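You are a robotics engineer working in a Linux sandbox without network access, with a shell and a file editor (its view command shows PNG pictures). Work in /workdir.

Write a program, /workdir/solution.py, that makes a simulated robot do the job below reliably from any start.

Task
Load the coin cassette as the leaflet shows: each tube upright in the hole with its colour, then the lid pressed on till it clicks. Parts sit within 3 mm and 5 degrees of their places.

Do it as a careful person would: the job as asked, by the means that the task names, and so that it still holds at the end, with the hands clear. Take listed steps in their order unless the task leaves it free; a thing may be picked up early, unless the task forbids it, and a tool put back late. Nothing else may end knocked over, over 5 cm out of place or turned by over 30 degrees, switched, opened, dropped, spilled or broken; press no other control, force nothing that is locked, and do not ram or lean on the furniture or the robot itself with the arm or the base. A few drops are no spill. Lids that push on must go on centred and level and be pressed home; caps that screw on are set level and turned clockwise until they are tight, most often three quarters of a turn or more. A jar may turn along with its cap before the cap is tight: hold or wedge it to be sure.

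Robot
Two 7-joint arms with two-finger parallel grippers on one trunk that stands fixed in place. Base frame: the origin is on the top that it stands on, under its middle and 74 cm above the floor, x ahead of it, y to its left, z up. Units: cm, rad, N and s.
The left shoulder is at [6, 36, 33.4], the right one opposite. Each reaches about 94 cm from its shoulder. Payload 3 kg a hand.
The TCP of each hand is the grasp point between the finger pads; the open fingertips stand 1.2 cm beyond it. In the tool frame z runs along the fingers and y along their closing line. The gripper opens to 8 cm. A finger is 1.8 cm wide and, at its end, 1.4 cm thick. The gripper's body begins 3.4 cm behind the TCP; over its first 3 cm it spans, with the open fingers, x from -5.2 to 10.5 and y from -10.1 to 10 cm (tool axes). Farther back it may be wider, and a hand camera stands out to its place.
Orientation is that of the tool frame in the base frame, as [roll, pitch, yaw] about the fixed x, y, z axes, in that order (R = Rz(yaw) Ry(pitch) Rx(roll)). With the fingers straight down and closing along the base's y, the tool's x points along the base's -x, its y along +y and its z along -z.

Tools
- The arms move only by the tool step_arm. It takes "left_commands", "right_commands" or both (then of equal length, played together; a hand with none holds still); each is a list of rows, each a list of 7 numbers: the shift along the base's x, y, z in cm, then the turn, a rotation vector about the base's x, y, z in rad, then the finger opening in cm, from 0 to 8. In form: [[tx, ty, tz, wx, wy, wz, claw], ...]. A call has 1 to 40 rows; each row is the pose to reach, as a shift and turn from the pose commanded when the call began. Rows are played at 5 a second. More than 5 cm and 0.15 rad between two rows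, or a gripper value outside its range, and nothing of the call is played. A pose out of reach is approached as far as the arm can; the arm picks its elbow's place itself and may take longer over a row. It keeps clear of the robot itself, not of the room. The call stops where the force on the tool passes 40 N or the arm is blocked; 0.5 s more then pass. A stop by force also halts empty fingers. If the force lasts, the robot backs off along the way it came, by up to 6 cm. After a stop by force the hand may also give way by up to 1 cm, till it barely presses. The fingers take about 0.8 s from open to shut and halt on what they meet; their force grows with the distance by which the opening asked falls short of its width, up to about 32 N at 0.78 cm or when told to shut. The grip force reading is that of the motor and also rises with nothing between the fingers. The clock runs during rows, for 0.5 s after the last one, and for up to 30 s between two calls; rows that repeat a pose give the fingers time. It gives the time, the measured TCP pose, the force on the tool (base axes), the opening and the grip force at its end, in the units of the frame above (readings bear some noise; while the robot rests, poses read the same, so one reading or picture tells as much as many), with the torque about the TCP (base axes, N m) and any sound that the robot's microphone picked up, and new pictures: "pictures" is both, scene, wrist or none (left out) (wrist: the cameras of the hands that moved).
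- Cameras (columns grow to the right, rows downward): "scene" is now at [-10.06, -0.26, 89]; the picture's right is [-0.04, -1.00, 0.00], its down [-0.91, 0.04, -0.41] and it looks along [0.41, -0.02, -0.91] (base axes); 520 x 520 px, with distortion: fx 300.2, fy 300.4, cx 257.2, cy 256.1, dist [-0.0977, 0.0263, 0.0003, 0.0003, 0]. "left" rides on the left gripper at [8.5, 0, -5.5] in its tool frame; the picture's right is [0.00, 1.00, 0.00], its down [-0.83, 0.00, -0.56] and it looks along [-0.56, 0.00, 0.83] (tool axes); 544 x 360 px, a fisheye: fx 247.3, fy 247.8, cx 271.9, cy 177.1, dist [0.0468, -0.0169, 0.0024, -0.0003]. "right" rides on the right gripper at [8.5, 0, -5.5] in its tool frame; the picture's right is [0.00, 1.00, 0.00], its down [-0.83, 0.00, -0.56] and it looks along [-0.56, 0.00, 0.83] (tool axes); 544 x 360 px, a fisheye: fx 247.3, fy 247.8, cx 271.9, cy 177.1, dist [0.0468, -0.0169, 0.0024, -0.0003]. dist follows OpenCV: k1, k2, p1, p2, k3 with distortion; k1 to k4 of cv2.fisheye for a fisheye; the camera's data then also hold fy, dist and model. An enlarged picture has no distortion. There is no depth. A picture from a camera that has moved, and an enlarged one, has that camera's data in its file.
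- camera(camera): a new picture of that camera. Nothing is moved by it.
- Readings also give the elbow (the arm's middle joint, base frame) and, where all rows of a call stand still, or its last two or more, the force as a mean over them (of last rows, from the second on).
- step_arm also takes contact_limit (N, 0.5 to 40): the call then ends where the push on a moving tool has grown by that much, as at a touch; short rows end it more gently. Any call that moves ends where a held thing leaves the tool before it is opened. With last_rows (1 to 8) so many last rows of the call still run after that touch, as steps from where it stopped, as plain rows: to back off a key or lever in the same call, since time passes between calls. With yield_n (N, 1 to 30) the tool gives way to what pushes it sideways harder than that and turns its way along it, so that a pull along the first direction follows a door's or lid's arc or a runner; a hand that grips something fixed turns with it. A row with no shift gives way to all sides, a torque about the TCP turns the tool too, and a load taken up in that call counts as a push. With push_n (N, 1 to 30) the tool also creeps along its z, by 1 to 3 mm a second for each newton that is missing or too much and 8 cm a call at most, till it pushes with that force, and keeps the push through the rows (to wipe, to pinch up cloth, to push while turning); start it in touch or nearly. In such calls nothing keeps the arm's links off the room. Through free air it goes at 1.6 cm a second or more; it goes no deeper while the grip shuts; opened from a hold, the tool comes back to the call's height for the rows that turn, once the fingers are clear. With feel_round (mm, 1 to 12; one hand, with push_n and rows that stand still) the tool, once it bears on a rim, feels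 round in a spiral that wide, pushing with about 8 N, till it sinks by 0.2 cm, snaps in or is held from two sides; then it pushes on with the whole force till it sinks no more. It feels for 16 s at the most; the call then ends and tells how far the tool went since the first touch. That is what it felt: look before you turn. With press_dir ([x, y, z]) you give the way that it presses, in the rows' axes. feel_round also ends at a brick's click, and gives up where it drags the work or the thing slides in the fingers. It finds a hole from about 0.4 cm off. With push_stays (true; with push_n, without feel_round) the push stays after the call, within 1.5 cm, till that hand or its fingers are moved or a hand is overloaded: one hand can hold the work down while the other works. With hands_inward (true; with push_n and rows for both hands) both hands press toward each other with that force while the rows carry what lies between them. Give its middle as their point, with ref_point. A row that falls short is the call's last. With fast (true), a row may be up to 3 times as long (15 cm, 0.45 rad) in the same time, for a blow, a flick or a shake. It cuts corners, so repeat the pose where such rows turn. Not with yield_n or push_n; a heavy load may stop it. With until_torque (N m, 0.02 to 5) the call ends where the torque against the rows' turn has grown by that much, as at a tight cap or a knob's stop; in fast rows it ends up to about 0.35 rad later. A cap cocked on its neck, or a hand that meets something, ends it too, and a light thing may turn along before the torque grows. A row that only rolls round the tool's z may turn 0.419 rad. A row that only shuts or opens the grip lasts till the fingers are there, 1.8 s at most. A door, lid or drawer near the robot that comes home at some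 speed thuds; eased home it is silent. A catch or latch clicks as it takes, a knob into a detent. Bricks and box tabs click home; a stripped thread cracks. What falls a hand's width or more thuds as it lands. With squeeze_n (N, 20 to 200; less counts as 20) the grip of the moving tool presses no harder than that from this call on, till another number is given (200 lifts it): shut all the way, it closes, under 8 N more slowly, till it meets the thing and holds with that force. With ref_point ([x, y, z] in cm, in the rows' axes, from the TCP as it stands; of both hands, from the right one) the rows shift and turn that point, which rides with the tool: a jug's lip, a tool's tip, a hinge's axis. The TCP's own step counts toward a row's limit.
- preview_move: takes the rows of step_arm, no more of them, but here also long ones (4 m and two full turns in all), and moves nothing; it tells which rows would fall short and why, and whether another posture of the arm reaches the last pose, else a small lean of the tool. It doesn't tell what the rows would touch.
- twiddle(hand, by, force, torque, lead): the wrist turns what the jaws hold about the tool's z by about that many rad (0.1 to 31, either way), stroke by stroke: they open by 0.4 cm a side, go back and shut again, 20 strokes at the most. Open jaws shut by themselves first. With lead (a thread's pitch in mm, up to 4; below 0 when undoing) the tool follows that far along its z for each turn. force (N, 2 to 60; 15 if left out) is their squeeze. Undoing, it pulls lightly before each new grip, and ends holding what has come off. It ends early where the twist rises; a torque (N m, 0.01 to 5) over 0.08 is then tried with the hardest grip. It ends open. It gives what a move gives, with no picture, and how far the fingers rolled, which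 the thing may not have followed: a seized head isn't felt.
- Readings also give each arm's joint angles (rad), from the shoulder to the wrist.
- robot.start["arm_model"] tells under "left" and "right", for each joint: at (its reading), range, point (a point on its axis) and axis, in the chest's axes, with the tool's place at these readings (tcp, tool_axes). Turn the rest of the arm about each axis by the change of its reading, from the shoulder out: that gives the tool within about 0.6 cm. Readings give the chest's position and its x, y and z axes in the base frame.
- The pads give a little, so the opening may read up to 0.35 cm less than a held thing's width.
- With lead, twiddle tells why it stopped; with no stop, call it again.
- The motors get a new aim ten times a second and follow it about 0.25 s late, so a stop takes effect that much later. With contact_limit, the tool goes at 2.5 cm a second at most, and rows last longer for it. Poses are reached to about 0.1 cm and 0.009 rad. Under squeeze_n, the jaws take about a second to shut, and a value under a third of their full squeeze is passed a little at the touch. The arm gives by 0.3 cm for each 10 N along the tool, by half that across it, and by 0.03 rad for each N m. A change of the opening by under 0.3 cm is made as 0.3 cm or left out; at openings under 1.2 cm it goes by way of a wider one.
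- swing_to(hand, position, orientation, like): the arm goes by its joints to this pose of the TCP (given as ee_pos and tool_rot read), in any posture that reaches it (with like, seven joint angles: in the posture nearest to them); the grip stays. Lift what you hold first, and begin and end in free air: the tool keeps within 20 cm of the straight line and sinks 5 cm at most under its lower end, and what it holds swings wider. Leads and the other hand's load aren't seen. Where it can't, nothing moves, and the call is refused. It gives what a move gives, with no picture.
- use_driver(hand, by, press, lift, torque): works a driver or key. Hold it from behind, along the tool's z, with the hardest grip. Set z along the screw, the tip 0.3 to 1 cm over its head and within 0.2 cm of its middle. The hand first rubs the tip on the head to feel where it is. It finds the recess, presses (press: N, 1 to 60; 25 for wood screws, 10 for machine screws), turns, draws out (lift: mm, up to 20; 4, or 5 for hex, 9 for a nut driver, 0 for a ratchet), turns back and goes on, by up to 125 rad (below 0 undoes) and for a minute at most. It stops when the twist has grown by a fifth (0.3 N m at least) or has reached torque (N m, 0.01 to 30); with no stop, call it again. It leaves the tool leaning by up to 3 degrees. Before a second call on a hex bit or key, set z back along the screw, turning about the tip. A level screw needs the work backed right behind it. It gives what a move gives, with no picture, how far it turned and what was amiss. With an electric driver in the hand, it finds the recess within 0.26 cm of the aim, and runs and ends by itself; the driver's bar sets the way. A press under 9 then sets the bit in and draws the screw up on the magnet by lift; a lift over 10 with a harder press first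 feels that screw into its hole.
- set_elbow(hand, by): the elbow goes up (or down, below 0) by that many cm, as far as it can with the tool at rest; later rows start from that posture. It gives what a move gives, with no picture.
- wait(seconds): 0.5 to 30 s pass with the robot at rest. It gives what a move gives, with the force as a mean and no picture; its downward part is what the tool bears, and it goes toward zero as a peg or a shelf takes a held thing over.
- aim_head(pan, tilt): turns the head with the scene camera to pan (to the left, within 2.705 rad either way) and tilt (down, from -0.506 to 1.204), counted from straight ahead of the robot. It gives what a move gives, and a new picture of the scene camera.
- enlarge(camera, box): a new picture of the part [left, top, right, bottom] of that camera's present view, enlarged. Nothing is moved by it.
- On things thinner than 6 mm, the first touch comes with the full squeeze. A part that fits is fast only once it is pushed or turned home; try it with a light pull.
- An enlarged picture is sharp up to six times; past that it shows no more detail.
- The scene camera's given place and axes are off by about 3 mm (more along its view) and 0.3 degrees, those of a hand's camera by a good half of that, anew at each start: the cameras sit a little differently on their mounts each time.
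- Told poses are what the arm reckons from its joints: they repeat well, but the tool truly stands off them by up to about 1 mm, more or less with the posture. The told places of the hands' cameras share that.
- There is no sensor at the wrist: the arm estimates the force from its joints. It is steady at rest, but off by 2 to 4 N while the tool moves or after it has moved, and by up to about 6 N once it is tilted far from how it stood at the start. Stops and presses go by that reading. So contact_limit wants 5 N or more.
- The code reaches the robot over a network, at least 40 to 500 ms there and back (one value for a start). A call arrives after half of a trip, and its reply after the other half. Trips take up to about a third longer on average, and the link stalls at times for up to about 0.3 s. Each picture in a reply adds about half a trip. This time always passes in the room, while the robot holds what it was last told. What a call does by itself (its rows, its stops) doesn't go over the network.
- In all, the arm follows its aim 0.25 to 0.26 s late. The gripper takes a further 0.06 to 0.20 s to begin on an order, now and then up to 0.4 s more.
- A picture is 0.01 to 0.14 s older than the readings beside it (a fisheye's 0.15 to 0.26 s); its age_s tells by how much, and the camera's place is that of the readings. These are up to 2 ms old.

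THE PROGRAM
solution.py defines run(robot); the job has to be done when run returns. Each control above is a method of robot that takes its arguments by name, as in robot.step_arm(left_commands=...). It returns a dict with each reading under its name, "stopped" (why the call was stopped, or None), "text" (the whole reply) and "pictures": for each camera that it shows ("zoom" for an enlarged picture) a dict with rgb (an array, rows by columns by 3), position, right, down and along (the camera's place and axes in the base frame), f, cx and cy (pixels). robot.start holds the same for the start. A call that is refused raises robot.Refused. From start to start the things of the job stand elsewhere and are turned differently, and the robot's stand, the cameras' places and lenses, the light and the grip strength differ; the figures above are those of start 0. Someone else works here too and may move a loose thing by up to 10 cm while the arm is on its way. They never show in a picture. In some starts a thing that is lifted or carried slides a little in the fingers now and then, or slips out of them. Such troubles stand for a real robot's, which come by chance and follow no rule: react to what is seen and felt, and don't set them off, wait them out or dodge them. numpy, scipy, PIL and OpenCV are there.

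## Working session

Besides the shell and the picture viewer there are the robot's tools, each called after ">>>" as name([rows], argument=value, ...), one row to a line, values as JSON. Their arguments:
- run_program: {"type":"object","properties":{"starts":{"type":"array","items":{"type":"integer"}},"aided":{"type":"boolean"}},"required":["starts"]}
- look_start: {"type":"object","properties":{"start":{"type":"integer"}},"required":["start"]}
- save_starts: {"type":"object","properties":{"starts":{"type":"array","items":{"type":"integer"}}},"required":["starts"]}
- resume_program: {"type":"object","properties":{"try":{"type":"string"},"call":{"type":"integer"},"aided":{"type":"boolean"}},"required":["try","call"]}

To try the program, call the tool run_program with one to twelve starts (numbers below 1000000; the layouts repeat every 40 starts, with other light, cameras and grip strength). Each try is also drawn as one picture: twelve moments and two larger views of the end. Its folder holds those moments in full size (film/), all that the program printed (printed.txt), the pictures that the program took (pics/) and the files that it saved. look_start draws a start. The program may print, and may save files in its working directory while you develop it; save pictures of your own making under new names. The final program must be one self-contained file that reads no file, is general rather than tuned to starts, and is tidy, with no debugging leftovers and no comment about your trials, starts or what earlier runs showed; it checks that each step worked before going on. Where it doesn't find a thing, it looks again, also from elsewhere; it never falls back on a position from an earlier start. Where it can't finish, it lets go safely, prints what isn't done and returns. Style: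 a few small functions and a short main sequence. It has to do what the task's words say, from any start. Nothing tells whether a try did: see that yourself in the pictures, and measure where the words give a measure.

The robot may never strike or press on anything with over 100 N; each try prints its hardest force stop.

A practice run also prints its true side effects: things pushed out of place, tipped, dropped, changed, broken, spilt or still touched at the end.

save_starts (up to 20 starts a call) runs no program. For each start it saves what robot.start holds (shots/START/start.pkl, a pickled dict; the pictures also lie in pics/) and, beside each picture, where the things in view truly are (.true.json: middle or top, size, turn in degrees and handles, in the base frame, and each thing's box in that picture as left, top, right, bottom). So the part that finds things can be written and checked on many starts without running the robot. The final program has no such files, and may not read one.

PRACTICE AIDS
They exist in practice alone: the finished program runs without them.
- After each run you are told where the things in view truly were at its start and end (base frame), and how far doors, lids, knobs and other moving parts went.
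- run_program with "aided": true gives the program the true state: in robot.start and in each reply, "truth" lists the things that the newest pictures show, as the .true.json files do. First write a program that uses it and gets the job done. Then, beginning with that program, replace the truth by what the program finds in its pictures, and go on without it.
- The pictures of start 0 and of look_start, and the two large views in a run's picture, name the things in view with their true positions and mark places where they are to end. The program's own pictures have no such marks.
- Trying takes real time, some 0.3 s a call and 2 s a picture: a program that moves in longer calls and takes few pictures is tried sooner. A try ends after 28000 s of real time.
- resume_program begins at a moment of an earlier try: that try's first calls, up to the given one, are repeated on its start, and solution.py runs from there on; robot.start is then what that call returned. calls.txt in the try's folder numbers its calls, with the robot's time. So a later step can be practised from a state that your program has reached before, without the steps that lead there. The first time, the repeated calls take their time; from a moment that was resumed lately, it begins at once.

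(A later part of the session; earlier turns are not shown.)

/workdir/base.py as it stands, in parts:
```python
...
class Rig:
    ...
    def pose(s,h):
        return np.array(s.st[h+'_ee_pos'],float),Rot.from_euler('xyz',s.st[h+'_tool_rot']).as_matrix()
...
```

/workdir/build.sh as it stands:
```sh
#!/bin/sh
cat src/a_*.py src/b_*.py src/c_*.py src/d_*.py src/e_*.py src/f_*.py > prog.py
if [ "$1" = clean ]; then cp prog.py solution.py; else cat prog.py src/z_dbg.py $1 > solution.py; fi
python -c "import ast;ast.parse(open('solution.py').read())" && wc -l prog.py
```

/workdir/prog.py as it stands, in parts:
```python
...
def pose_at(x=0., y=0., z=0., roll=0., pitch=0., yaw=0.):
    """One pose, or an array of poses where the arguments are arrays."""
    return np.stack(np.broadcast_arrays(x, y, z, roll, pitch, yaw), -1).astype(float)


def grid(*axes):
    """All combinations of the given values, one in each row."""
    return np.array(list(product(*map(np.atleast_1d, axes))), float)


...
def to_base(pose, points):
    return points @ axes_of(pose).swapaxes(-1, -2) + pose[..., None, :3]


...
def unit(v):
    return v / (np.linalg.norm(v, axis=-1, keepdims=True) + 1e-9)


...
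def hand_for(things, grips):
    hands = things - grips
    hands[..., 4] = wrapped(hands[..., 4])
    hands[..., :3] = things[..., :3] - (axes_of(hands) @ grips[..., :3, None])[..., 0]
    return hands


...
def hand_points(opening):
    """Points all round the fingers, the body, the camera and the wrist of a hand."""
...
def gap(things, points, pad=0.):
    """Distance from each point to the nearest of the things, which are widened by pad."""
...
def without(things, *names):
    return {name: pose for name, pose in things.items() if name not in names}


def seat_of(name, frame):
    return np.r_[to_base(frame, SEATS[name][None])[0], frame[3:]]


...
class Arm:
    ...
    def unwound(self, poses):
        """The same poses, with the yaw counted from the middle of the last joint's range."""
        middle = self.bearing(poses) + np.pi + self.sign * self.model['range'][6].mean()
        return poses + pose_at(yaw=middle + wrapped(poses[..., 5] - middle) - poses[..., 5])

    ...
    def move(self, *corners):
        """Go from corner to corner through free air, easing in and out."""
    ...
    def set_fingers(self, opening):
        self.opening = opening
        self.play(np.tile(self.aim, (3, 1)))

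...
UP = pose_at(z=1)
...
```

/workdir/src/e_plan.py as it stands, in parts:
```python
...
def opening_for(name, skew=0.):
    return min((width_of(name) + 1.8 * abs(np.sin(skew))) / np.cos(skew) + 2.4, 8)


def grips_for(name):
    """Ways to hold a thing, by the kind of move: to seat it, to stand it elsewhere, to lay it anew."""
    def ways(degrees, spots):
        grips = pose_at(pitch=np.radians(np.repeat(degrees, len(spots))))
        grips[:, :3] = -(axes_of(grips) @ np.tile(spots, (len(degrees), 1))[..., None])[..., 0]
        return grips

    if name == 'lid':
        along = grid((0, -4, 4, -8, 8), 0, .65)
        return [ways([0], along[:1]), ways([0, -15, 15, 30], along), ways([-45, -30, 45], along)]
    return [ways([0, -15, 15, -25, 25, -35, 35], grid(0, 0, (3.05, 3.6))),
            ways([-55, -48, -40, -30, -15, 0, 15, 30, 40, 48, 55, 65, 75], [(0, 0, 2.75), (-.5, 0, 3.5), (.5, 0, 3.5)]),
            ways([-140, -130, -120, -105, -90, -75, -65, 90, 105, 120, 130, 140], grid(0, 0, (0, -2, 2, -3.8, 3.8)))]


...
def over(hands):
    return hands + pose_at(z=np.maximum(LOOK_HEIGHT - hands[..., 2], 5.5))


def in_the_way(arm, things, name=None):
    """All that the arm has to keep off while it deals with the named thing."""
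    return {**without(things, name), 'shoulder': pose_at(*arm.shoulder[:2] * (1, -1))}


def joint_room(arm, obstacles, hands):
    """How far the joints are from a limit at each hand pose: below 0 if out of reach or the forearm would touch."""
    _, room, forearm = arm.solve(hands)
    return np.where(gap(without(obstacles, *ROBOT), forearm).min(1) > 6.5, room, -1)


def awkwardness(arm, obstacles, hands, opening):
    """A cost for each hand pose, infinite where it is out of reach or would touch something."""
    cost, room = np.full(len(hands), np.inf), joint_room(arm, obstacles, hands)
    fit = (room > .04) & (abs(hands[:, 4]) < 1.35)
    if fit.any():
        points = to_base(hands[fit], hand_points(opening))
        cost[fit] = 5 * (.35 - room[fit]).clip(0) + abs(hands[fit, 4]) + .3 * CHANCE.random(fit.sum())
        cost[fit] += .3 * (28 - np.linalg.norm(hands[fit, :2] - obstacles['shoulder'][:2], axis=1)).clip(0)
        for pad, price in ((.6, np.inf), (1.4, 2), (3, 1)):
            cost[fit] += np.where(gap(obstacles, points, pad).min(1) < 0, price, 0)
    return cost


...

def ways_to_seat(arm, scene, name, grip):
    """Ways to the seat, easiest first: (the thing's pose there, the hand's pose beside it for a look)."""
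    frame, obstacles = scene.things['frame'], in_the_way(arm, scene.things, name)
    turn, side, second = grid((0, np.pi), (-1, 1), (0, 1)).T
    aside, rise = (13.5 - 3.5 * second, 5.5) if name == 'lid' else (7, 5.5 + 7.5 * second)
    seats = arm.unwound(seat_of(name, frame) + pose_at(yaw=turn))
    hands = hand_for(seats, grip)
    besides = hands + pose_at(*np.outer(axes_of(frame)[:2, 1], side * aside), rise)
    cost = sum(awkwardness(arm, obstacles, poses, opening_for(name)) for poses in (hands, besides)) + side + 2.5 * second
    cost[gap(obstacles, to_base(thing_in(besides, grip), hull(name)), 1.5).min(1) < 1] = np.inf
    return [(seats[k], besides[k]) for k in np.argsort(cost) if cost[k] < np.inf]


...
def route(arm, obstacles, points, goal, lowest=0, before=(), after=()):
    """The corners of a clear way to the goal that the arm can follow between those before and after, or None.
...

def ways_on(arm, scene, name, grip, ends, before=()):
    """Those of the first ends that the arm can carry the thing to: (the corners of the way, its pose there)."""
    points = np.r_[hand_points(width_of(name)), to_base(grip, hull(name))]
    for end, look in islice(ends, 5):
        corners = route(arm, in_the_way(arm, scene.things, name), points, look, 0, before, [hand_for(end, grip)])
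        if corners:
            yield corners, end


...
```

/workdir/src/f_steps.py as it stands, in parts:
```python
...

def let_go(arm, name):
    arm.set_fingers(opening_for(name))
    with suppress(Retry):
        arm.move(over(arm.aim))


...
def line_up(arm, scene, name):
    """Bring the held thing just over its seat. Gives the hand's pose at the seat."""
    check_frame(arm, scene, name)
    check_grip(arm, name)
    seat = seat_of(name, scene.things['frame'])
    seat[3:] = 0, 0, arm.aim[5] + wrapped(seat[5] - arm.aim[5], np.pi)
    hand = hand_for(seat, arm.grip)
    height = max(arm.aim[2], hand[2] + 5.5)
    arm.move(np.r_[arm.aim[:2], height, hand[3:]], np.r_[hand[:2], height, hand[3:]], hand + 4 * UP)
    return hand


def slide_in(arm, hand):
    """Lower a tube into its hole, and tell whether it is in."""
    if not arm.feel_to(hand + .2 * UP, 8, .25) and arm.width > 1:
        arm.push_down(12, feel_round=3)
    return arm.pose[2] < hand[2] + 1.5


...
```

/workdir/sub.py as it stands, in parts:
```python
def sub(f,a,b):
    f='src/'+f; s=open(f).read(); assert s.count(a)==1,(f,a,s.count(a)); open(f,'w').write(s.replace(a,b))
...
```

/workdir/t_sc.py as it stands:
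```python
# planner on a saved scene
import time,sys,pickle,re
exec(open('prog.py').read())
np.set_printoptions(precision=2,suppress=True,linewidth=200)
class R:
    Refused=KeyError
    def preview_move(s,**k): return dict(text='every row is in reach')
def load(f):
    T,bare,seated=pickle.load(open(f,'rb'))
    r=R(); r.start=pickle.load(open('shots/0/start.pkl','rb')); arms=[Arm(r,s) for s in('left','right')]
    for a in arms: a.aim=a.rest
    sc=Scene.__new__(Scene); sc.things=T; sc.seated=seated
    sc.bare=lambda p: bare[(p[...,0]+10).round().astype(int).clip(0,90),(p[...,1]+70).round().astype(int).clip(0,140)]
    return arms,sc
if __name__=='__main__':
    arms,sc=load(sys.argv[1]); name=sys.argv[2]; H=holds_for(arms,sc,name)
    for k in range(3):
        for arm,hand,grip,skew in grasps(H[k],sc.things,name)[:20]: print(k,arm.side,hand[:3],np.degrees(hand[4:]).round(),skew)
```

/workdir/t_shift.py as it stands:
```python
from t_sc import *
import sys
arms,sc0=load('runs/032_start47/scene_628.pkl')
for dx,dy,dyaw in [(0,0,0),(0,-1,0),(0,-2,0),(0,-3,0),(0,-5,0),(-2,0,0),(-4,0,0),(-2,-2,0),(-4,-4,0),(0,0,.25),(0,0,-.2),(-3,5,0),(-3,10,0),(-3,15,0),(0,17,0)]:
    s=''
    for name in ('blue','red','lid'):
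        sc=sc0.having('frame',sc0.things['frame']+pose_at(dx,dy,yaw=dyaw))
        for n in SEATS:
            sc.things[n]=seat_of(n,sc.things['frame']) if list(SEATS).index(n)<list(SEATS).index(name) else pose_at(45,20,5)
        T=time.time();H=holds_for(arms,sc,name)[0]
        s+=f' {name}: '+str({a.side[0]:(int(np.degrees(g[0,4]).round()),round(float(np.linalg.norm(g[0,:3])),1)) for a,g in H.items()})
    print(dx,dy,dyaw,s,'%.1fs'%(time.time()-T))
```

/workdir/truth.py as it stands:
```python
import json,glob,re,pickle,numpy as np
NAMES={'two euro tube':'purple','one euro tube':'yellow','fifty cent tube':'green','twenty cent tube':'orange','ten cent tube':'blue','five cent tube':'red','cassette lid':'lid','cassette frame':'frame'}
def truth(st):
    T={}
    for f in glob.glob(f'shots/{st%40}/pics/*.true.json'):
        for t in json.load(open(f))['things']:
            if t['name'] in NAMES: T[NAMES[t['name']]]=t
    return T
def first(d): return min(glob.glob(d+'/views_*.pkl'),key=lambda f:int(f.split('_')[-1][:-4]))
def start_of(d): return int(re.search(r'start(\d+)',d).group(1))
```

```bash
cd /workdir && export OMP_NUM_THREADS=1 && cat > e.py <<'E'
from sub import *
sub('e_plan.py',"grid(0, 0, (3.05, 3.6)))","grid(0, 0, (3.05, 3.6)))")
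sub('e_plan.py','''def ways_to_seat(arm''','''def release_pose(name, frame, grip):
    """Where a thing is let go: a slanted hand keeps over the other tubes and lets its own sink the rest of the way."""
    return seat_of(name, frame) + 2.5 * abs(grip[4]) * UP


def ways_to_seat(arm''')
sub('e_plan.py',"seats = arm.unwound(seat_of(name, frame) + pose_at(yaw=turn))","seats = arm.unwound(release_pose(name, frame, grip) + pose_at(yaw=turn))")
sub('e_plan.py',"""    cost = sum(awkwardness(arm, obstacles, poses, opening_for(name)) for poses in (hands, besides)) + side + 2.5 * second
""","""    cost = side + 2.5 * second
    cost += sum(awkwardness(arm, obstacles, poses, opening_for(name)) for poses in (hands, over(hands), besides))
""")
sub('e_plan.py',"""        corners = route(arm, in_the_way(arm, scene.things, name), points, look, 0, before, [hand_for(end, grip)])
""","""        hand = hand_for(end, grip)
        corners = route(arm, in_the_way(arm, scene.things, name), points, look, 0, before, [hand + 5.5 * UP, hand])
""")
sub('f_steps.py',"""    seat = seat_of(name, scene.things['frame'])
""","""    seat = release_pose(name, scene.things['frame'], arm.grip)
""")
sub('f_steps.py',"return arm.pose[2] < hand[2] + 1.5","return arm.pose[2] < hand[2] + 1")
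E
python e.py; ./build.sh; timeout 500 python t_shift.py; (timeout 560 python t_plan.py $(seq 0 14) > v/p0.txt &  timeout 560 python t_plan.py $(seq 15 29) > v/p1.txt; wait); cat v/p0.txt v/p1.txt
```

```text
1213 prog.py
0 0 0  blue: {'l': (15, 3.0), 'r': (35, 3.6)} red: {} lid: {'l': (0, 0.7)} 0.2s
0 -1 0  blue: {'l': (15, 3.0)} red: {} lid: {'l': (0, 0.7)} 0.2s
0 -2 0  blue: {'l': (25, 3.1)} red: {} lid: {'l': (0, 0.7)} 0.1s
0 -3 0  blue: {'l': (25, 3.1)} red: {} lid: {'l': (0, 0.7)} 0.1s
0 -5 0  blue: {} red: {} lid: {'l': (0, 0.7)} 0.1s
-2 0 0  blue: {'l': (25, 3.1)} red: {} lid: {'l': (0, 0.7)} 0.1s
-4 0 0  blue: {} red: {} lid: {'l': (0, 0.7)} 0.2s
-2 -2 0  blue: {} red: {} lid: {'l': (0, 0.7)} 0.2s
-4 -4 0  blue: {} red: {} lid: {} 0.1s
0 0 0.25  blue: {'l': (0, 3.0), 'r': (35, 3.6)} red: {} lid: {'l': (0, 0.7)} 0.2s
0 0 -0.2  blue: {'l': (15, 3.0)} red: {} lid: {'l': (0, 0.7)} 0.1s
-3 5 0  blue: {'l': (0, 3.0), 'r': (35, 3.6)} red: {'l': (0, 3.0)} lid: {'l': (0, 0.7)} 0.2s
-3 10 0  blue: {'l': (0, 3.0), 'r': (15, 3.0)} red: {'l': (0, 3.0)} lid: {'l': (0, 0.7), 'r': (0, 0.7)} 0.2s
-3 15 0  blue: {'l': (0, 3.0), 'r': (0, 3.0)} red: {'l': (0, 3.0), 'r': (0, 3.0)} lid: {'l': (0, 0.7), 'r': (0, 0.7)} 0.2s
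0 17 0  blue: {'l': (0, 3.0), 'r': (0, 3.0)} red: {'l': (0, 3.0), 'r': (0, 3.0)} lid: {'l': (0, 0.7), 'r': (0, 0.7)} 0.2s
0: pRz15 yRz15 gRz15(g75 [ 12 -25]) gRz15 oLz15 bLz15 rLz15 lLz19  6s
1: pRz15 yRz15 gRz22 oLz15 bLz15 rRz15 lRz8(g30 [ 16 -21]) lRz19  12s
2: pRz18 yRz15 gRz18 oRz18 bLz15 rRz15 lLz19  4s
3: pRz15(g55 [ 23 -37]) pRz15 yRz15 gRz14(g40 [ 29 -49]) gRz15 oRz15 bLz15 rRz15 lLz18(g-15 [ 21 -20]) lRz19  11s
4: pRz15 yLz12(g90 [51 13]) yLz14(g75 [54 36]) yLz15 gRz15 oLz15 bRz15(g48 [ 31 -36]) bRz15 rLz15 lLz19  30s
5: pLz15 yRz18t gLz15 oRz16t bRz23(g-48 [ 22 -34]) bRz22 rRz15 lLz18(g15 [ 10 -13]) lLz19  52s
6: pRz14(g65 [ 22 -36]) pRz15 yRz15 gRz14(g75 [ 17 -45]) gRz15 oRz15 bRz18 rRz15 lLz19  7s
7: pRz15(g-48 [ 19 -32]) pRz15 yLz15 gRz16t oLz15 bLz23 **red FAIL [35.4 17.   0. ] lRz8(g0 [24 12]) lLz19  19s
8: pRz15(g75 [ 21 -31]) pRz18 yLz15 gRz18(g40 [ 29 -49]) gRz15 oLz15 bLz15 rLz15 lLDRAG([  8 -16]>[ 14 -13]) lLz19  38s
9: pRz15(g-48 [ 18 -28]) pRz18 yLz14(g55 [25 31]) yLz22 gLz15 oRz15 bRz15 rRz15 lRz19  15s
10: pRz15 yRz15 gLz15 oRz15 bLz15 rRz16t lLDRAG([15 -3]>[12  1]) lRz15(g30 [13  1]) lLz19  22s
11: pLz15 yRz15 gRz18 oRz15 bLz15 rRz15 lLz19  4s
12: pRz15 yLz14(g65 [19 24]) yRz15 gRz15 oLz18 bLz15 rLz22 lRz19  16s
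13: pRz15(g-90 [ 44 -30]) pLz14(g75 [24  6]) pRz15 yRz15 gRz14(g75 [ 10 -24]) gRz15 oRz15 bLz15 rRz15 lLz19  14s
14: pLz18(g90 [ 26 -21]) pLz14(g75 [54 39]) pLz15 yLz18 gLz15 oRz15 bRz15 rRz15 lRz12(g0 [15 16]) lRz19  20s
15: pRz15 yRz15 gRz14(g40 [ 26 -51]) gRz15 oRz15 bRz15(g75 [ 21 -31]) bRz15 rRz15 lLz19  9s
16: pRz14(g-40 [ 12 -50]) pRz18 yRz15 gLz15 oLz18 bRz15(g-55 [ 22 -34]) bRz18 rLz18 lRz12(g30 [16  1]) lRz19  11sTraceback (most recent call last):
  File "/workdir/t_plan.py", line 32, in <module>
    for st in map(int,sys.argv[1:]) if sys.argv[1:] else sorted(C): simulate(st)
                                                                    ~~~~~~~~^^^^
  File "/workdir/t_plan.py", line 27, in simulate
    arms,sc=setup(st,flip); s=f'{st}{"f"*flip}: '; T=time.time()
            ~~~~~^^^^^^^^^
  File "/workdir/t_plan.py", line 11, in setup
    sc=Scene.__new__(Scene); sc.things={k:v.copy() for k,v in C[st][0].items()}; sc.seated=[]
                                                              ~^^^^
KeyError: 17
```

```bash
cd /workdir && export OMP_NUM_THREADS=1 && cat > tmp.py <<'E'
from t_sc import *
import sys
arms,sc=load('runs/032_start47/scene_628.pkl'); name='red'
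arm=arms[0]
for grip in grips_for(name)[0]:
    frame, obstacles = sc.things['frame'], in_the_way(arm, sc.things, name)
    seats = arm.unwound(release_pose(name, frame,grip) + pose_at(yaw=np.array([0,np.pi])))
    hands = hand_for(seats, grip)
    k=int(grip[4]<0)
    print('grip',np.degrees(grip[4]).round(),np.linalg.norm(grip[:3]).round(1))
    for lab,h in (('seat',hands[k]),('over',over(hands[k]))):
            hp=hand_points(opening_for(name)); pts=to_base(h,hp)
            g={k:round(float(gap({k:v},pts,.6).min()),1) for k,v in obstacles.items()}
            print('  ',lab,h,'room %.2f'%joint_room(arm,obstacles,h[None])[0],{k:(v,hp[gap({k:obstacles[k]},pts,.6).argmin()].round(1).tolist()) for k,v in g.items() if v<0.01})
E
timeout 200 python tmp.py; cat mkcache.py
```

```text
grip 0.0 3.0
   seat [ 14.35 -16.94   9.5    0.     0.     3.05] room 0.75 {'base 2': (-1.4, [1.7, 10.2, 14.0]), 'shoulder': (-2.4, [1.7, 10.2, 14.0])}
   over [ 14.35 -16.94  15.     0.     0.     3.05] room 0.75 {'base 2': (-1.4, [1.7, 10.2, 8.5]), 'shoulder': (-2.4, [1.7, 10.2, 8.5])}
grip 0.0 3.6
   seat [ 14.35 -16.94  10.05   0.     0.     3.05] room 0.75 {'base 2': (-1.4, [1.7, 10.2, 14.0]), 'shoulder': (-2.4, [1.7, 10.2, 14.0])}
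   over [ 14.35 -16.94  15.55   0.     0.     3.05] room 0.75 {'base 2': (-1.4, [1.7, 10.2, 8.5]), 'shoulder': (-2.4, [1.7, 10.2, 8.5])}
grip -15.0 3.0
   seat [ 14.35 -16.94  10.15   0.     0.26  -0.09] room 0.84 {'green': (-0.7, [10.9, -0.7, 3.8]), 'shoulder': (-0.5, [-1.7, -10.2, 11.3])}
   over [ 14.35 -16.94  15.65   0.     0.26  -0.09] room 0.84 {'base 2': (-0.5, [-1.7, -10.2, 6.0]), 'shoulder': (-1.2, [-1.7, -10.2, 8.5])}
grip -15.0 3.6
   seat [ 14.35 -16.94  10.7    0.     0.26  -0.09] room 0.84 {'green': (-0.1, [10.9, -0.7, 3.8]), 'shoulder': (-0.7, [-1.7, -10.2, 11.3])}
   over [ 14.35 -16.94  16.2    0.     0.26  -0.09] room 0.84 {'base 2': (-0.5, [-1.7, -10.2, 6.0]), 'shoulder': (-1.4, [-1.7, -10.2, 6.0])}
grip 15.0 3.0
   seat [ 14.35 -16.94  10.15   0.    -0.26   3.05] room 0.84 {'shoulder': (-0.5, [1.7, 10.2, 11.3])}
   over [ 14.35 -16.94  15.65   0.    -0.26   3.05] room 0.84 {'base 2': (-0.5, [1.7, 10.2, 6.0]), 'shoulder': (-1.2, [1.7, 10.2, 8.5])}
grip 15.0 3.6
   seat [ 14.35 -16.94  10.7    0.    -0.26   3.05] room 0.84 {'shoulder': (-0.7, [1.7, 10.2, 11.3])}
   over [ 14.35 -16.94  16.2    0.    -0.26   3.05] room 0.84 {'base 2': (-0.5, [1.7, 10.2, 6.0]), 'shoulder': (-1.4, [1.7, 10.2, 6.0])}
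grip -25.0 3.1
   seat [ 14.35 -16.94  10.59   0.     0.44  -0.09] room 0.90 {'frame': (-0.0, [-0.9, -2.4, -1.2]), 'orange': (-0.8, [7.3, -0.7, 3.8]), 'green': (-1.3, [10.9, -0.7, 3.8])}
   over [ 14.35 -16.94  16.09   0.     0.44  -0.09] room 0.90 {'shoulder': (-0.9, [-1.7, -10.2, 6.0])}
grip -25.0 3.6
   seat [ 14.35 -16.94  11.14   0.     0.44  -0.09] room 0.90 {'frame': (-0.0, [-0.9, -2.4, -1.2]), 'orange': (-0.2, [7.3, -0.7, 3.8]), 'green': (-1.3, [10.9, -0.7, 3.8])}
   over [ 14.35 -16.94  16.64   0.     0.44  -0.09] room 0.90 {'shoulder': (-0.9, [-1.7, -10.2, 6.0])}
grip 25.0 3.1
   seat [ 14.35 -16.94  10.59   0.    -0.44   3.05] room 0.90 {'frame': (-0.0, [0.9, 2.4, -1.2])}
   over [ 14.35 -16.94  16.09   0.    -0.44   3.05] room 0.90 {'shoulder': (-0.9, [1.7, 10.2, 6.0])}
grip 25.0 3.6
   seat [ 14.35 -16.94  11.14   0.    -0.44   3.05] room 0.90 {'frame': (-0.0, [0.9, 2.4, -1.2])}
   over [ 14.35 -16.94  16.64   0.    -0.44   3.05] room 0.90 {'shoulder': (-0.9, [1.7, 10.2, 6.0])}
grip -35.0 3.0
   seat [ 14.35 -16.94  11.03   0.     0.61  -0.09] room 0.97 {'frame': (-0.1, [-0.9, -2.4, -1.2]), 'orange': (-1.0, [7.3, -0.7, 3.8]), 'green': (-1.2, [10.9, -0.7, 3.8]), 'yellow': (0.0, [10.9, 0.0, 8.5])}
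   over [ 14.35 -16.94  16.53   0.     0.61  -0.09] room 0.96 {'shoulder': (-0.2, [-1.7, -10.2, 6.0])}
grip -35.0 3.6
   seat [ 14.35 -16.94  11.58   0.     0.61  -0.09] room 0.97 {'frame': (-0.1, [-0.9, -2.4, -1.2]), 'orange': (-1.0, [7.3, -0.7, 3.8]), 'green': (-1.2, [10.9, -0.7, 3.8])}
   over [ 14.35 -16.94  17.08   0.     0.61  -0.09] room 0.96 {'base 2': (-0.2, [-2.3, -10.1, 3.4]), 'shoulder': (-0.2, [-1.7, -10.2, 6.0])}
grip 35.0 3.0
   seat [ 14.35 -16.94  11.03   0.    -0.61   3.05] room 0.97 {'frame': (-0.1, [0.9, 2.4, -1.2]), 'orange': (-0.5, [-5.2, 0.7, 3.8])}
   over [ 14.35 -16.94  16.53   0.    -0.61   3.05] room 0.96 {'shoulder': (-0.2, [1.7, 10.2, 6.0])}
grip 35.0 3.6
   seat [ 14.35 -16.94  11.58   0.    -0.61   3.05] room 0.97 {'frame': (-0.1, [0.9, 2.4, -1.2]), 'orange': (0.0, [-5.2, -0.7, 3.8])}
   over [ 14.35 -16.94  17.08   0.    -0.61   3.05] room 0.96 {'base 2': (-0.2, [2.3, 10.1, 3.4]), 'shoulder': (-0.2, [1.7, 10.2, 6.0])}
import sys,os
from truth import *
exec(open('prog.py').read())
C=pickle.load(open('scenes.pkl','rb')) if os.path.exists('scenes.pkl') else {}
G=grid(np.arange(-10,80.1,1),np.arange(-70,70.1,1))
for d in sys.argv[1:]:
    sc=Scene([View(p) for p in pickle.load(open(first(d),'rb'))],[],False); C[start_of(d)%40]=(sc.things,sc.bare(G[None])[0].reshape(91,141))
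pickle.dump(C,open('scenes.pkl','wb'))
```

```bash
cd /workdir && export OMP_NUM_THREADS=1 && cat > e.py <<'E'
from sub import *
sub('e_plan.py',"""    cost = side + 2.5 * second
    cost += sum(awkwardness(arm, obstacles, poses, opening_for(name)) for poses in (hands, over(hands), besides))
""","""    cost = awkwardness(arm, obstacles, besides, opening_for(name)) + side + 2.5 * second
    cost += awkwardness(arm, without(obstacles, 'base 1', 'base 2', 'shoulder'), hands, opening_for(name), .4)
""")
sub('e_plan.py',"def awkwardness(arm, obstacles, hands, opening):","def awkwardness(arm, obstacles, hands, opening, least_gap=.6):")
sub('e_plan.py',"((.6, np.inf), (1.4, 2), (3, 1))","((least_gap, np.inf), (1.4, 2), (3, 1))")
sub('e_plan.py',"hands[fit, :2] - obstacles['shoulder'][:2], axis=1","hands[fit, :2] - arm.shoulder[:2] * (1, -1), axis=1")
sub('e_plan.py',"""        hand = hand_for(end, grip)
        corners""","""        hand = nearer_to_base(arm, hand_for(end, grip))
        corners""")
sub('e_plan.py',"""def ways_on(arm""",'''def nearer_to_base(arm, hand):
    """The pose a little nearer to the nearer arm's base, so that it is in reach with room to spare."""
    return hand + pose_at(*.8 * unit(arm.shoulder[:2] * (1, arm.sign * np.sign(hand[1])) - hand[:2]))


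def ways_on(arm''')
sub('f_steps.py',"""def let_go(arm, name):
    arm.set_fingers(opening_for(name))
    with suppress(Retry):
        arm.move(over(arm.aim))
""","""def let_go(arm, name, *way_back):
    arm.set_fingers(opening_for(name))
    with suppress(Retry):
        arm.move(over(arm.aim), *way_back)
""")
sub('f_steps.py',"""            let_go(arm, name)
            return True""","""            let_go(arm, name, look)
            return True""")
E
python e.py; ./build.sh; timeout 500 python t_shift.py; ls -d runs/0[23]*_start* | tr '\n' ' '
```

```text
1218 prog.py
0 0 0  blue: {'l': (0, 3.0), 'r': (35, 3.6)} red: {'l': (0, 3.0)} lid: {'l': (0, 0.7)} 0.2s
0 -1 0  blue: {'l': (0, 3.0)} red: {'l': (0, 3.0)} lid: {'l': (0, 0.7)} 0.2s
0 -2 0  blue: {'l': (0, 3.0)} red: {'l': (0, 3.0)} lid: {'l': (0, 0.7)} 0.1s
0 -3 0  blue: {'l': (0, 3.0)} red: {'l': (0, 3.0)} lid: {'l': (0, 0.7)} 0.2s
0 -5 0  blue: {'l': (0, 3.0)} red: {'l': (15, 3.0)} lid: {'l': (0, 0.7)} 0.1s
-2 0 0  blue: {'l': (0, 3.0)} red: {'l': (0, 3.0)} lid: {'l': (0, 0.7)} 0.2s
-4 0 0  blue: {'l': (0, 3.0)} red: {'l': (0, 3.0)} lid: {'l': (0, 0.7)} 0.1s
-2 -2 0  blue: {'l': (0, 3.0)} red: {'l': (0, 3.0)} lid: {'l': (0, 0.7)} 0.2s
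-4 -4 0  blue: {'l': (0, 3.0)} red: {} lid: {'l': (0, 0.7)} 0.1s
0 0 0.25  blue: {'l': (0, 3.0), 'r': (35, 3.6)} red: {'l': (0, 3.0)} lid: {'l': (0, 0.7)} 0.1s
0 0 -0.2  blue: {'l': (0, 3.0)} red: {'l': (0, 3.0)} lid: {'l': (0, 0.7)} 0.1s
-3 5 0  blue: {'l': (0, 3.0), 'r': (35, 3.6)} red: {'l': (0, 3.0)} lid: {'l': (0, 0.7)} 0.1s
-3 10 0  blue: {'l': (0, 3.0), 'r': (15, 3.0)} red: {'l': (0, 3.0), 'r': (15, 3.0)} lid: {'l': (0, 0.7), 'r': (0, 0.7)} 0.2s
-3 15 0  blue: {'l': (0, 3.0), 'r': (0, 3.0)} red: {'l': (0, 3.0), 'r': (0, 3.0)} lid: {'l': (0, 0.7), 'r': (0, 0.7)} 0.3s
0 17 0  blue: {'l': (0, 3.0), 'r': (0, 3.0)} red: {'l': (0, 3.0), 'r': (0, 3.0)} lid: {'l': (0, 0.7), 'r': (0, 0.7)} 0.3s
runs/020_start46 runs/021_start46 runs/022_start0 runs/022_start10 runs/022_start13 runs/022_start14 runs/022_start17 runs/022_start18 runs/022_start24 runs/022_start4 runs/022_start5 runs/022_start6 runs/022_start7 runs/022_start8 runs/023_start14 runs/024_start14 runs/025_start10 runs/026_start13 runs/026_start24 runs/026_start5 runs/026_start6 runs/026_start7 runs/026_start8 runs/027_start41 runs/027_start42 runs/027_start43 runs/027_start49 runs/027_start51 runs/027_start52 runs/028_start54 runs/028_start55 runs/028_start56 runs/028_start58 runs/028_start59 runs/028_start60 runs/029_start61 runs/029_start62 runs/029_start63 runs/029_start65 runs/029_start67 runs/029_start69 runs/030_start2 runs/031_start103 runs/031_start109 runs/031_start59 runs/031_start80 runs/031_start93 runs/031_start97 runs/032_start44 runs/032_start47 runs/032_start50 runs/032_start66 runs/032_start68 runs/032_start99 runs/033_start47 
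```

```bash
cd /workdir && export OMP_NUM_THREADS=1; timeout 300 python mkcache.py runs/022_start17 runs/022_start18 runs/032_start99 runs/028_start60 runs/029_start61 runs/029_start62 runs/029_start63 runs/026_start24 runs/029_start65 runs/032_start66 runs/029_start67 runs/032_start68 runs/029_start69; (timeout 400 python t_plan.py 5 7 $(seq 17 21) > v/p0.txt &  timeout 400 python t_plan.py $(seq 22 29) > v/p1.txt; wait); cat v/p0.txt v/p1.txt; grep -n "^62[2-6]" runs/032_start47/calls.txt | cut -c1-150
```

```text
5: pLz15 yRz16t gLz15 oRz16t bRz23(g-48 [ 22 -34]) bRz23 rRz15 lLz18(g15 [ 10 -13]) lLz19  51s
7: pRz15(g-55 [ 19 -32]) pLz15 yLz15 gRz16t oLz15 bLz23 rLz15 lRz8(g0 [24 12]) lLz19  17s
17: pRz15 yLz14(g65 [23 29]) yRz15 gRz14(g-55 [ 17 -29]) gRz15 oRz15 bLz15 rRz15 lLz19  8s
18: pLz15 yRz15 gRz15 oRz15 bRz15(g65 [ 29 -32]) bRz18 rRz15 lLz12(g30 [14 -4]) lRz19  9s
19: pRz15 yRz15 gRz32(g-55 [ 15 -27]) gRz18 oRz15 bLz18 rRz16t lRDRAG([16 -9]>[15  8]) lRz19  28s
20: pRz15(g65 [ 26 -34]) pRz18 yRz15 gRz18 oLz15 bLz15 rLz15 lLz19  14s
21: pRz23 yRz15 gLz15 oLz15 bLz15 rLz15 lLz19  10s
22: pRz23 yLz15(g-48 [28 48]) yLz18 gLz15 oLz15 bLz15 rLz22 lRz12(g0 [13 18]) lRz19  24s
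23: pRz18(g48 [ 24 -35]) pLz15 yLz15 gRz15(g75 [ 19 -39]) gRz18 oRz15 bLz15 rRz15 lLz19  29s
24: pRz23 yRz8(g105 [ 8 12]) yRz14(g75 [39 21]) yLz15 gRz15 oRz15 bLz15 rRz15 lLz19  17s
25: pRz23 yLz14(g75 [18 27]) yRz15 gRz14(g-40 [ 29 -43]) gRz18 oRz15 bLz15 rRz15 lRz18(g30 [ 21 -22]) lLz19  16s
26: pLz15 yRz15 gRz23 oLz15 bLz15 rLz15 lRz8(g30 [ 22 -28]) lRz19  14s
27: pLz15 yRz15 gRz15(g75 [ 20 -45]) gRz18 oLz15 bRz16t rLz15 lLz19  7s
28: pRz15 yLz15 gRz15 oLz15 bLz18 rLz15 lLz19  4s
29: pRz23(g65 [ 12 -22]) pRz18 yRz15 gRz18 oLz15 bRz15(g75 [ 18 -35]) bRz18 rLz15 lLz19  31s
622:622 1312.1 s set_elbow
623:623 1317.0 s swing_to
624:624 1319.4 s swing_to
625:625 1319.5 s enlarge
626:626 1319.6 s enlarge
```

>>> resume_program(try="032_start47", call=624)

```text
start 47: the program ran to its end; ended at 1548 s after 160 calls; force stops 0; side effects: none; picture: runs/034_start47/film.png
truly, at the start (base frame, cm): cassette frame middle [23.9, -17.6, 6.4], turned 174.0 degrees; two euro tube middle [19.4, -32.9, 5.3], turned 74.0 degrees; one euro tube middle [41.1, -5.3, 5.3], turned -164.0 degrees; fifty cent tube middle [41.9, -38.3, 5.3], turned -111.0 degrees; twenty cent tube middle [35.8, 12.1, 6.0], turned -58.0 degrees; ten cent tube middle [31.9, -35.3, 6.0], turned -104.0 degrees; five cent tube middle [35.5, 16.9, 6.0], turned -69.0 degrees; cassette lid middle [24.0, 11.6, 0.8], turned 101.0 degrees; leaflet middle [56.3, -14.8, 13.3], turned -91.0 degrees; tube stand middle [35.5, 16.9, 1.4], turned -86.0 degrees; masking tape middle [65.8, -58.0, 1.3], turned -90.0 degrees; tube stand middle [31.5, -40.1, 1.4], turned -95.0 degrees
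truly, at the end (base frame, cm): cassette frame middle [23.9, -17.6, 6.4], turned 174.0 degrees; two euro tube middle [33.3, -19.0, 6.5], turned -173.0 degrees; one euro tube middle [29.6, -18.6, 6.5], turned 176.0 degrees; fifty cent tube middle [25.7, -18.2, 6.5], turned 51.0 degrees; twenty cent tube middle [22.0, -17.8, 6.5], turned -154.0 degrees; ten cent tube middle [18.2, -17.4, 6.5], turned -141.0 degrees; five cent tube middle [14.4, -17.0, 6.5], turned -61.0 degrees; cassette lid middle [23.9, -18.0, 12.7], turned 174.0 degrees
lid: no way to reach it
done
```

```bash
cd /workdir && cut -c1-420 runs/034_start47/log.txt | grep -v "  carry\|swing_to" | head -60
```

```text
[5 755s] SURVEY 4 leaflet 3.71 (47.2,-14.6,0.0 p0 y-2); frame 3.38 (23.9,-17.4,0.0 p0 y175); tape 0.95 (65.8,-57.7,0.0 p0 y0); stand 1 2.98 (35.3,17.3,0.0 p0 y274); stand 2 1.76 (31.4,-40.1,0.0 p0 y265); red 2.49 (35.6,17.2,6.0 p0 y0); blue inf (18.1,-17.3,6.5 p0 y175); orange inf (21.9,-17.6,6.5 p0 y175); green inf (25.7,-18.0,6.5 p0 y175); yellow inf (29.5,-18.3,6.5 p0 y175); purple inf (33.3,-18.7,6.5 p0 y175); li
[6 764s]   preview left hand would fall short: row 8 (row 8: the arm would meet the robot's body; short by 1.4 cm and 0.0 rad; no clear posture reaches the last pose from here; it
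[7 765s]   preview left hand would fall short: row 8 (row 8: the arm would meet the robot's body; short by 1.7 cm and 0.0 rad; no clear posture reaches the last pose from here; it
[8 766s]   preview left hand would fall short: row 8 (row 8: the arm would meet the robot's body; short by 1.5 cm and 0.0 rad; no clear posture reaches the last pose from here; it
[9 767s]   preview left hand would fall short: row 8 (row 8: the arm would meet the robot's body; short by 1.4 cm and 0.0 rad; no clear posture reaches the last pose from here; it
[10 767s]   preview left hand would fall short: row 6 (row 6: the arm would meet the robot's body; short by 1.4 cm and 0.0 rad; no clear posture reaches the last pose from here; it
[11 768s]   preview left hand would fall short: row 6 (row 6: the arm would meet the robot's body; short by 1.4 cm and 0.0 rad; no clear posture reaches the last pose from here; it
[12 769s]   preview left hand would fall short: row 6 (row 6: the arm would meet the robot's body; short by 1.3 cm and 0.0 rad; no clear posture reaches the last pose from here; it
[13 769s]   preview left hand would fall short: row 6 (row 6: the arm would meet the robot's body; short by 1.4 cm and 0.0 rad; no clear posture reaches the last pose from here; it
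[14 770s]   preview left hand would fall short: row 6 (row 6: the arm would meet the robot's body; short by 1.4 cm and 0.0 rad; no clear posture reaches the last pose from here; it
[15 771s]   preview left hand would fall short: row 6 (row 6: the arm would meet the robot's body; short by 1.4 cm and 0.0 rad; no clear posture reaches the last pose from here; it
[16 771s]   preview left hand would fall short: row 6 (row 6: the arm would meet the robot's body; short by 1.4 cm and 0.0 rad; no clear posture reaches the last pose from here; it
[17 772s]   preview left hand would fall short: row 6 (row 6: the arm would meet the robot's body; short by 1.5 cm and 0.0 rad; no clear posture reaches the last pose from here; it
[18 772s]   preview left hand would fall short: row 8 (row 8: the arm would meet the robot's body; short by 1.4 cm and 0.0 rad; no clear posture reaches the last pose from here; it
[19 773s]   preview left hand would fall short: row 8 (row 8: the arm would meet the robot's body; short by 1.4 cm and 0.0 rad; no clear posture reaches the last pose from here; it
[20 774s]   preview left hand would fall short: row 8 (row 8: the arm would meet the robot's body; short by 1.4 cm and 0.0 rad; no clear posture reaches the last pose from here; it
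[21 774s]   preview left hand would fall short: row 8 (row 8: the arm would meet the robot's body; short by 1.4 cm and 0.0 rad; no clear posture reaches the last pose from here; it
[22 775s]   preview left hand would fall short: row 8 (row 8: the arm would meet the robot's body; short by 0.8 cm and 0.0 rad; no clear posture reaches the last pose from here; it
[23 776s]   preview left hand would fall short: row 8 (row 8: the arm would meet the robot's body; short by 0.9 cm and 0.0 rad; no clear posture reaches the last pose from here; it
[24 776s]   preview left hand would fall short: row 8 (row 8: the arm would meet the robot's body; short by 0.9 cm and 0.0 rad; no clear posture reaches the last pose from here; it
[25 777s]   preview left hand would fall short: row 8 (row 8: the arm would meet the robot's body; short by 0.8 cm and 0.0 rad; no clear posture reaches the last pose from here; it
[26 778s]   preview left hand would fall short: row 6 (row 6: the arm would meet the robot's body; short by 0.8 cm and 0.0 rad; no clear posture reaches the last pose from here; it
[27 778s]   preview left hand would fall short: row 6 (row 6: the arm would meet the robot's body; short by 0.8 cm and 0.0 rad; no clear posture reaches the last pose from here; it
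[28 779s]   preview left hand would fall short: row 6 (row 6: the arm would meet the robot's body; short by 0.8 cm and 0.0 rad; no clear posture reaches the last pose from here; it
[29 779s]   preview left hand would fall short: row 6 (row 6: the arm would meet the robot's body; short by 0.8 cm and 0.0 rad; no clear posture reaches the last pose from here; it
[30 780s]   preview left hand would fall short: row 6 (row 6: the arm would meet the robot's body; short by 0.8 cm and 0.0 rad; no clear posture reaches the last pose from here; it
[31 781s]   preview left hand would fall short: row 6 (row 6: the arm would meet the robot's body; short by 0.8 cm and 0.0 rad; no clear posture reaches the last pose from here; it
[32 781s]   preview left hand would fall short: row 6 (row 6: the arm would meet the robot's body; short by 0.8 cm and 0.0 rad; no clear posture reaches the last pose from here; it
[33 782s]   preview left hand would fall short: row 6 (row 6: the arm would meet the robot's body; short by 0.8 cm and 0.0 rad; no clear posture reaches the last pose from here; it
[34 782s]   preview left hand would fall short: row 7, 8 (row 7: the arm would meet the other arm; short by 4.8 cm and 0.0 rad; no clear posture reaches the last pose from here; it
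[35 783s]   preview left hand would fall short: row 7, 8 (row 7: the arm would meet the other arm; short by 4.8 cm and 0.0 rad; no clear posture reaches the last pose from here; it
[36 784s]   preview left hand would fall short: row 7, 8 (row 7: the arm would meet the other arm; short by 4.8 cm and 0.0 rad; no clear posture reaches the last pose from here; it
[37 784s]   preview left hand would fall short: row 7, 8 (row 7: the arm would meet the other arm; short by 5.7 cm and 0.0 rad; no clear posture reaches the last pose from here; it
[38 785s]   preview left hand would fall short: row 6 (row 6: the arm would meet the robot's body; short by 1.6 cm and 0.0 rad; no clear posture reaches the last pose from here; it
[39 786s]   preview left hand would fall short: row 6 (row 6: the arm would meet the robot's body; short by 1.6 cm and 0.0 rad; no clear posture reaches the last pose from here; it
[40 786s]   preview left hand would fall short: row 5, 6 (row 5: the arm would meet the other arm; short by 1.0 cm and 0.0 rad; no clear posture reaches the last pose from here; it
[41 787s]   preview left hand would fall short: row 6 (row 6: the arm would meet the robot's body; short by 1.8 cm and 0.0 rad; no clear posture reaches the last pose from here; it
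[42 788s]   preview left hand would fall short: row 5, 6 (row 5: the arm would meet the other arm; short by 7.8 cm and 0.0 rad; no clear posture reaches the last pose from here; it
[43 788s]   preview left hand would fall short: row 5, 6 (row 5: the arm would meet the other arm; short by 7.8 cm and 0.0 rad; no clear posture reaches the last pose from here; it
[44 789s]   preview left hand would fall short: row 5, 6 (row 5: the arm would meet the other arm; short by 7.8 cm and 0.0 rad; no clear posture reaches the last pose from here; it
[45 790s]   preview left hand would fall short: row 5, 6 (row 5: the arm would meet the other arm; short by 7.8 cm and 0.0 rad; no clear posture reaches the last pose from here; it
[76 804s] PLAN red left there [29.99 65.99 41.98 -0.    0.15  1.57] [35.57 17.23 18.    0.   -0.26  2.84] [35.57 17.23 14.5   0.   -0.26  2.84] grip [-0.79  0.   -2.95  0.    0.26  0.  ] top 16 SEAT 
[79 808s]   set_elbow left 8.9 [7.51, 28.72, 65.19] [-0.5, -0.2, 1.1, 2.7, 0.3, 0.8, -0.0] 
[80 811s]   fit red [35.569, 17.232, 5.95, 0.0, 0.0, 2.838] -> [35.485, 16.833, 5.651, 0.0, 0.0, 2.838] q [0.8, 0.8, 0.8, 0.8, 0.8, 0.8, 0.8, 0.8, 0.8, 0.8] col 0.80
[83 815s]   step left {'contact_limit': 8} [35.53, 16.84, 9.01] F [2.2, -0.5, 2.4] w 4.9  
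[88 822s]   step left {'contact_limit': 15} [14.97, -9.92, 15.71] F [1.6, 0.0, -1.3] w 2.41  
[89 828s]   fit frame [23.86, -17.41, 0.0, 0.0, 0.0, 3.049] -> [23.98, -17.55, -0.361, 0.0, -0.001, 3.037] q [0.63, 0.62, 0.63, 0.61, 0.62, 0.63, 0.61, 0.62, 0.62, 0.61] col 0.55
[90 834s]   fit red [-0.789, 0.0, -2.946, 0.0, 0.262, 0.0] -> [-1.582, 0.072, -5.817, 0.005, 0.255, 0.0] q [0.55, 0.45, 0.72, 0.72] col 0.24
[94 842s]   step left {'contact_limit': 8} [14.49, -16.89, 13.02] F [1.6, -1.5, -0.9] w 2.41  
[103 852s]   set_elbow left 20 [-12.71, 48.42, 57.11] [-2.8, 0.9, 2.3, 2.3, -0.5, 1.6, -1.9] 
[109 877s] SURVEY 4 leaflet 3.72 (47.2,-14.7,0.0 p0 y-2); frame 3.38 (23.9,-17.4,0.0 p0 y174); tape 0.95 (65.8,-57.7,0.0 p0 y0); stand 1 3.07 (35.3,17.2,0.0 p0 y94); stand 2 1.74 (31.4,-40.1,0.0 p0 y265); red inf (14.4,-16.7,6.5 p0 y174); blue inf (18.2,-17.1,6.5 p0 y174); orange inf (22.0,-17.5,6.5 p0 y174); green inf (25.8,-18.0,6.5 p0 y174); yellow inf (29.5,-18.4,6.5 p0 y174); purple inf (33.3,-18.8,6.5 p0 y174);
[112 887s] PLAN lid left there [30.   66.   42.    0.    0.15  1.57] [50.84 30.2  18.    0.    0.    2.1 ] [50.84 30.2  14.    0.    0.    2.1 ] grip [ 0.   0.  -0.7  0.   0.   0. ] top 19 SEAT 
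[115 895s]   fit lid [50.843, 30.204, 0.8, 0.0, 0.0, 2.095] -> [51.087, 29.719, 0.443, 0.0, 0.0, 2.095] q [0.88, 0.88, 0.88, 0.88, 0.88, 0.88, 0.88, 0.88, 0.88, 0.88] col 0.73
[118 901s]   step left {'contact_limit': 8} [51.12, 29.74, 1.49] F [0.7, -2.2, 2.8] w 6.6  
[123 911s]   step left {'contact_limit': 15} [25.35, -4.28, 18.91] F [1.9, -0.3, 0.0] w 4.16  
[124 919s]   fit frame [23.919, -17.355, 0.0, 0.0, 0.0, 3.029] -> [23.789, -17.534, -0.402, 0.0, 0.001, 3.032] q [0.61, 0.62, 0.62, 0.61, 0.62, 0.62, 0.6, 0.62, 0.63, 0.6] col 0.90
[125 928s]   fit lid [0.0, 0.0, -0.7, 0.0, 0.0, 0.0] -> [-0.02, -0.001, -1.008, -0.001, -0.006, 0.001] q [0.64, 0.64, 0.64, 0.64, 0.41, 0.39] col 0.37
[129 940s]   step left {'contact_limit': 8} [23.67, -17.99, 13.45] F [-1.7, 0.5, 2.4] w 4.16 stopped in row 22 (left hand): the force on the tool changed by as much as was asked; the  
[130 944s]   step left {'contact_limit': 22} [23.68, -17.96, 13.45] F [-2.6, -2.5, 1.9] w 4.16 stopped in row 14 (left hand): the force on the tool changed by as much as was asked; the  
[131 950s]   step left {'contact_limit': 30} [23.6, -17.97, 13.32] F [-2.9, -0.8, 2.5] w 4.16 stopped in row 20 (left hand): the force on the tool changed by as much as was asked; the  snap
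```

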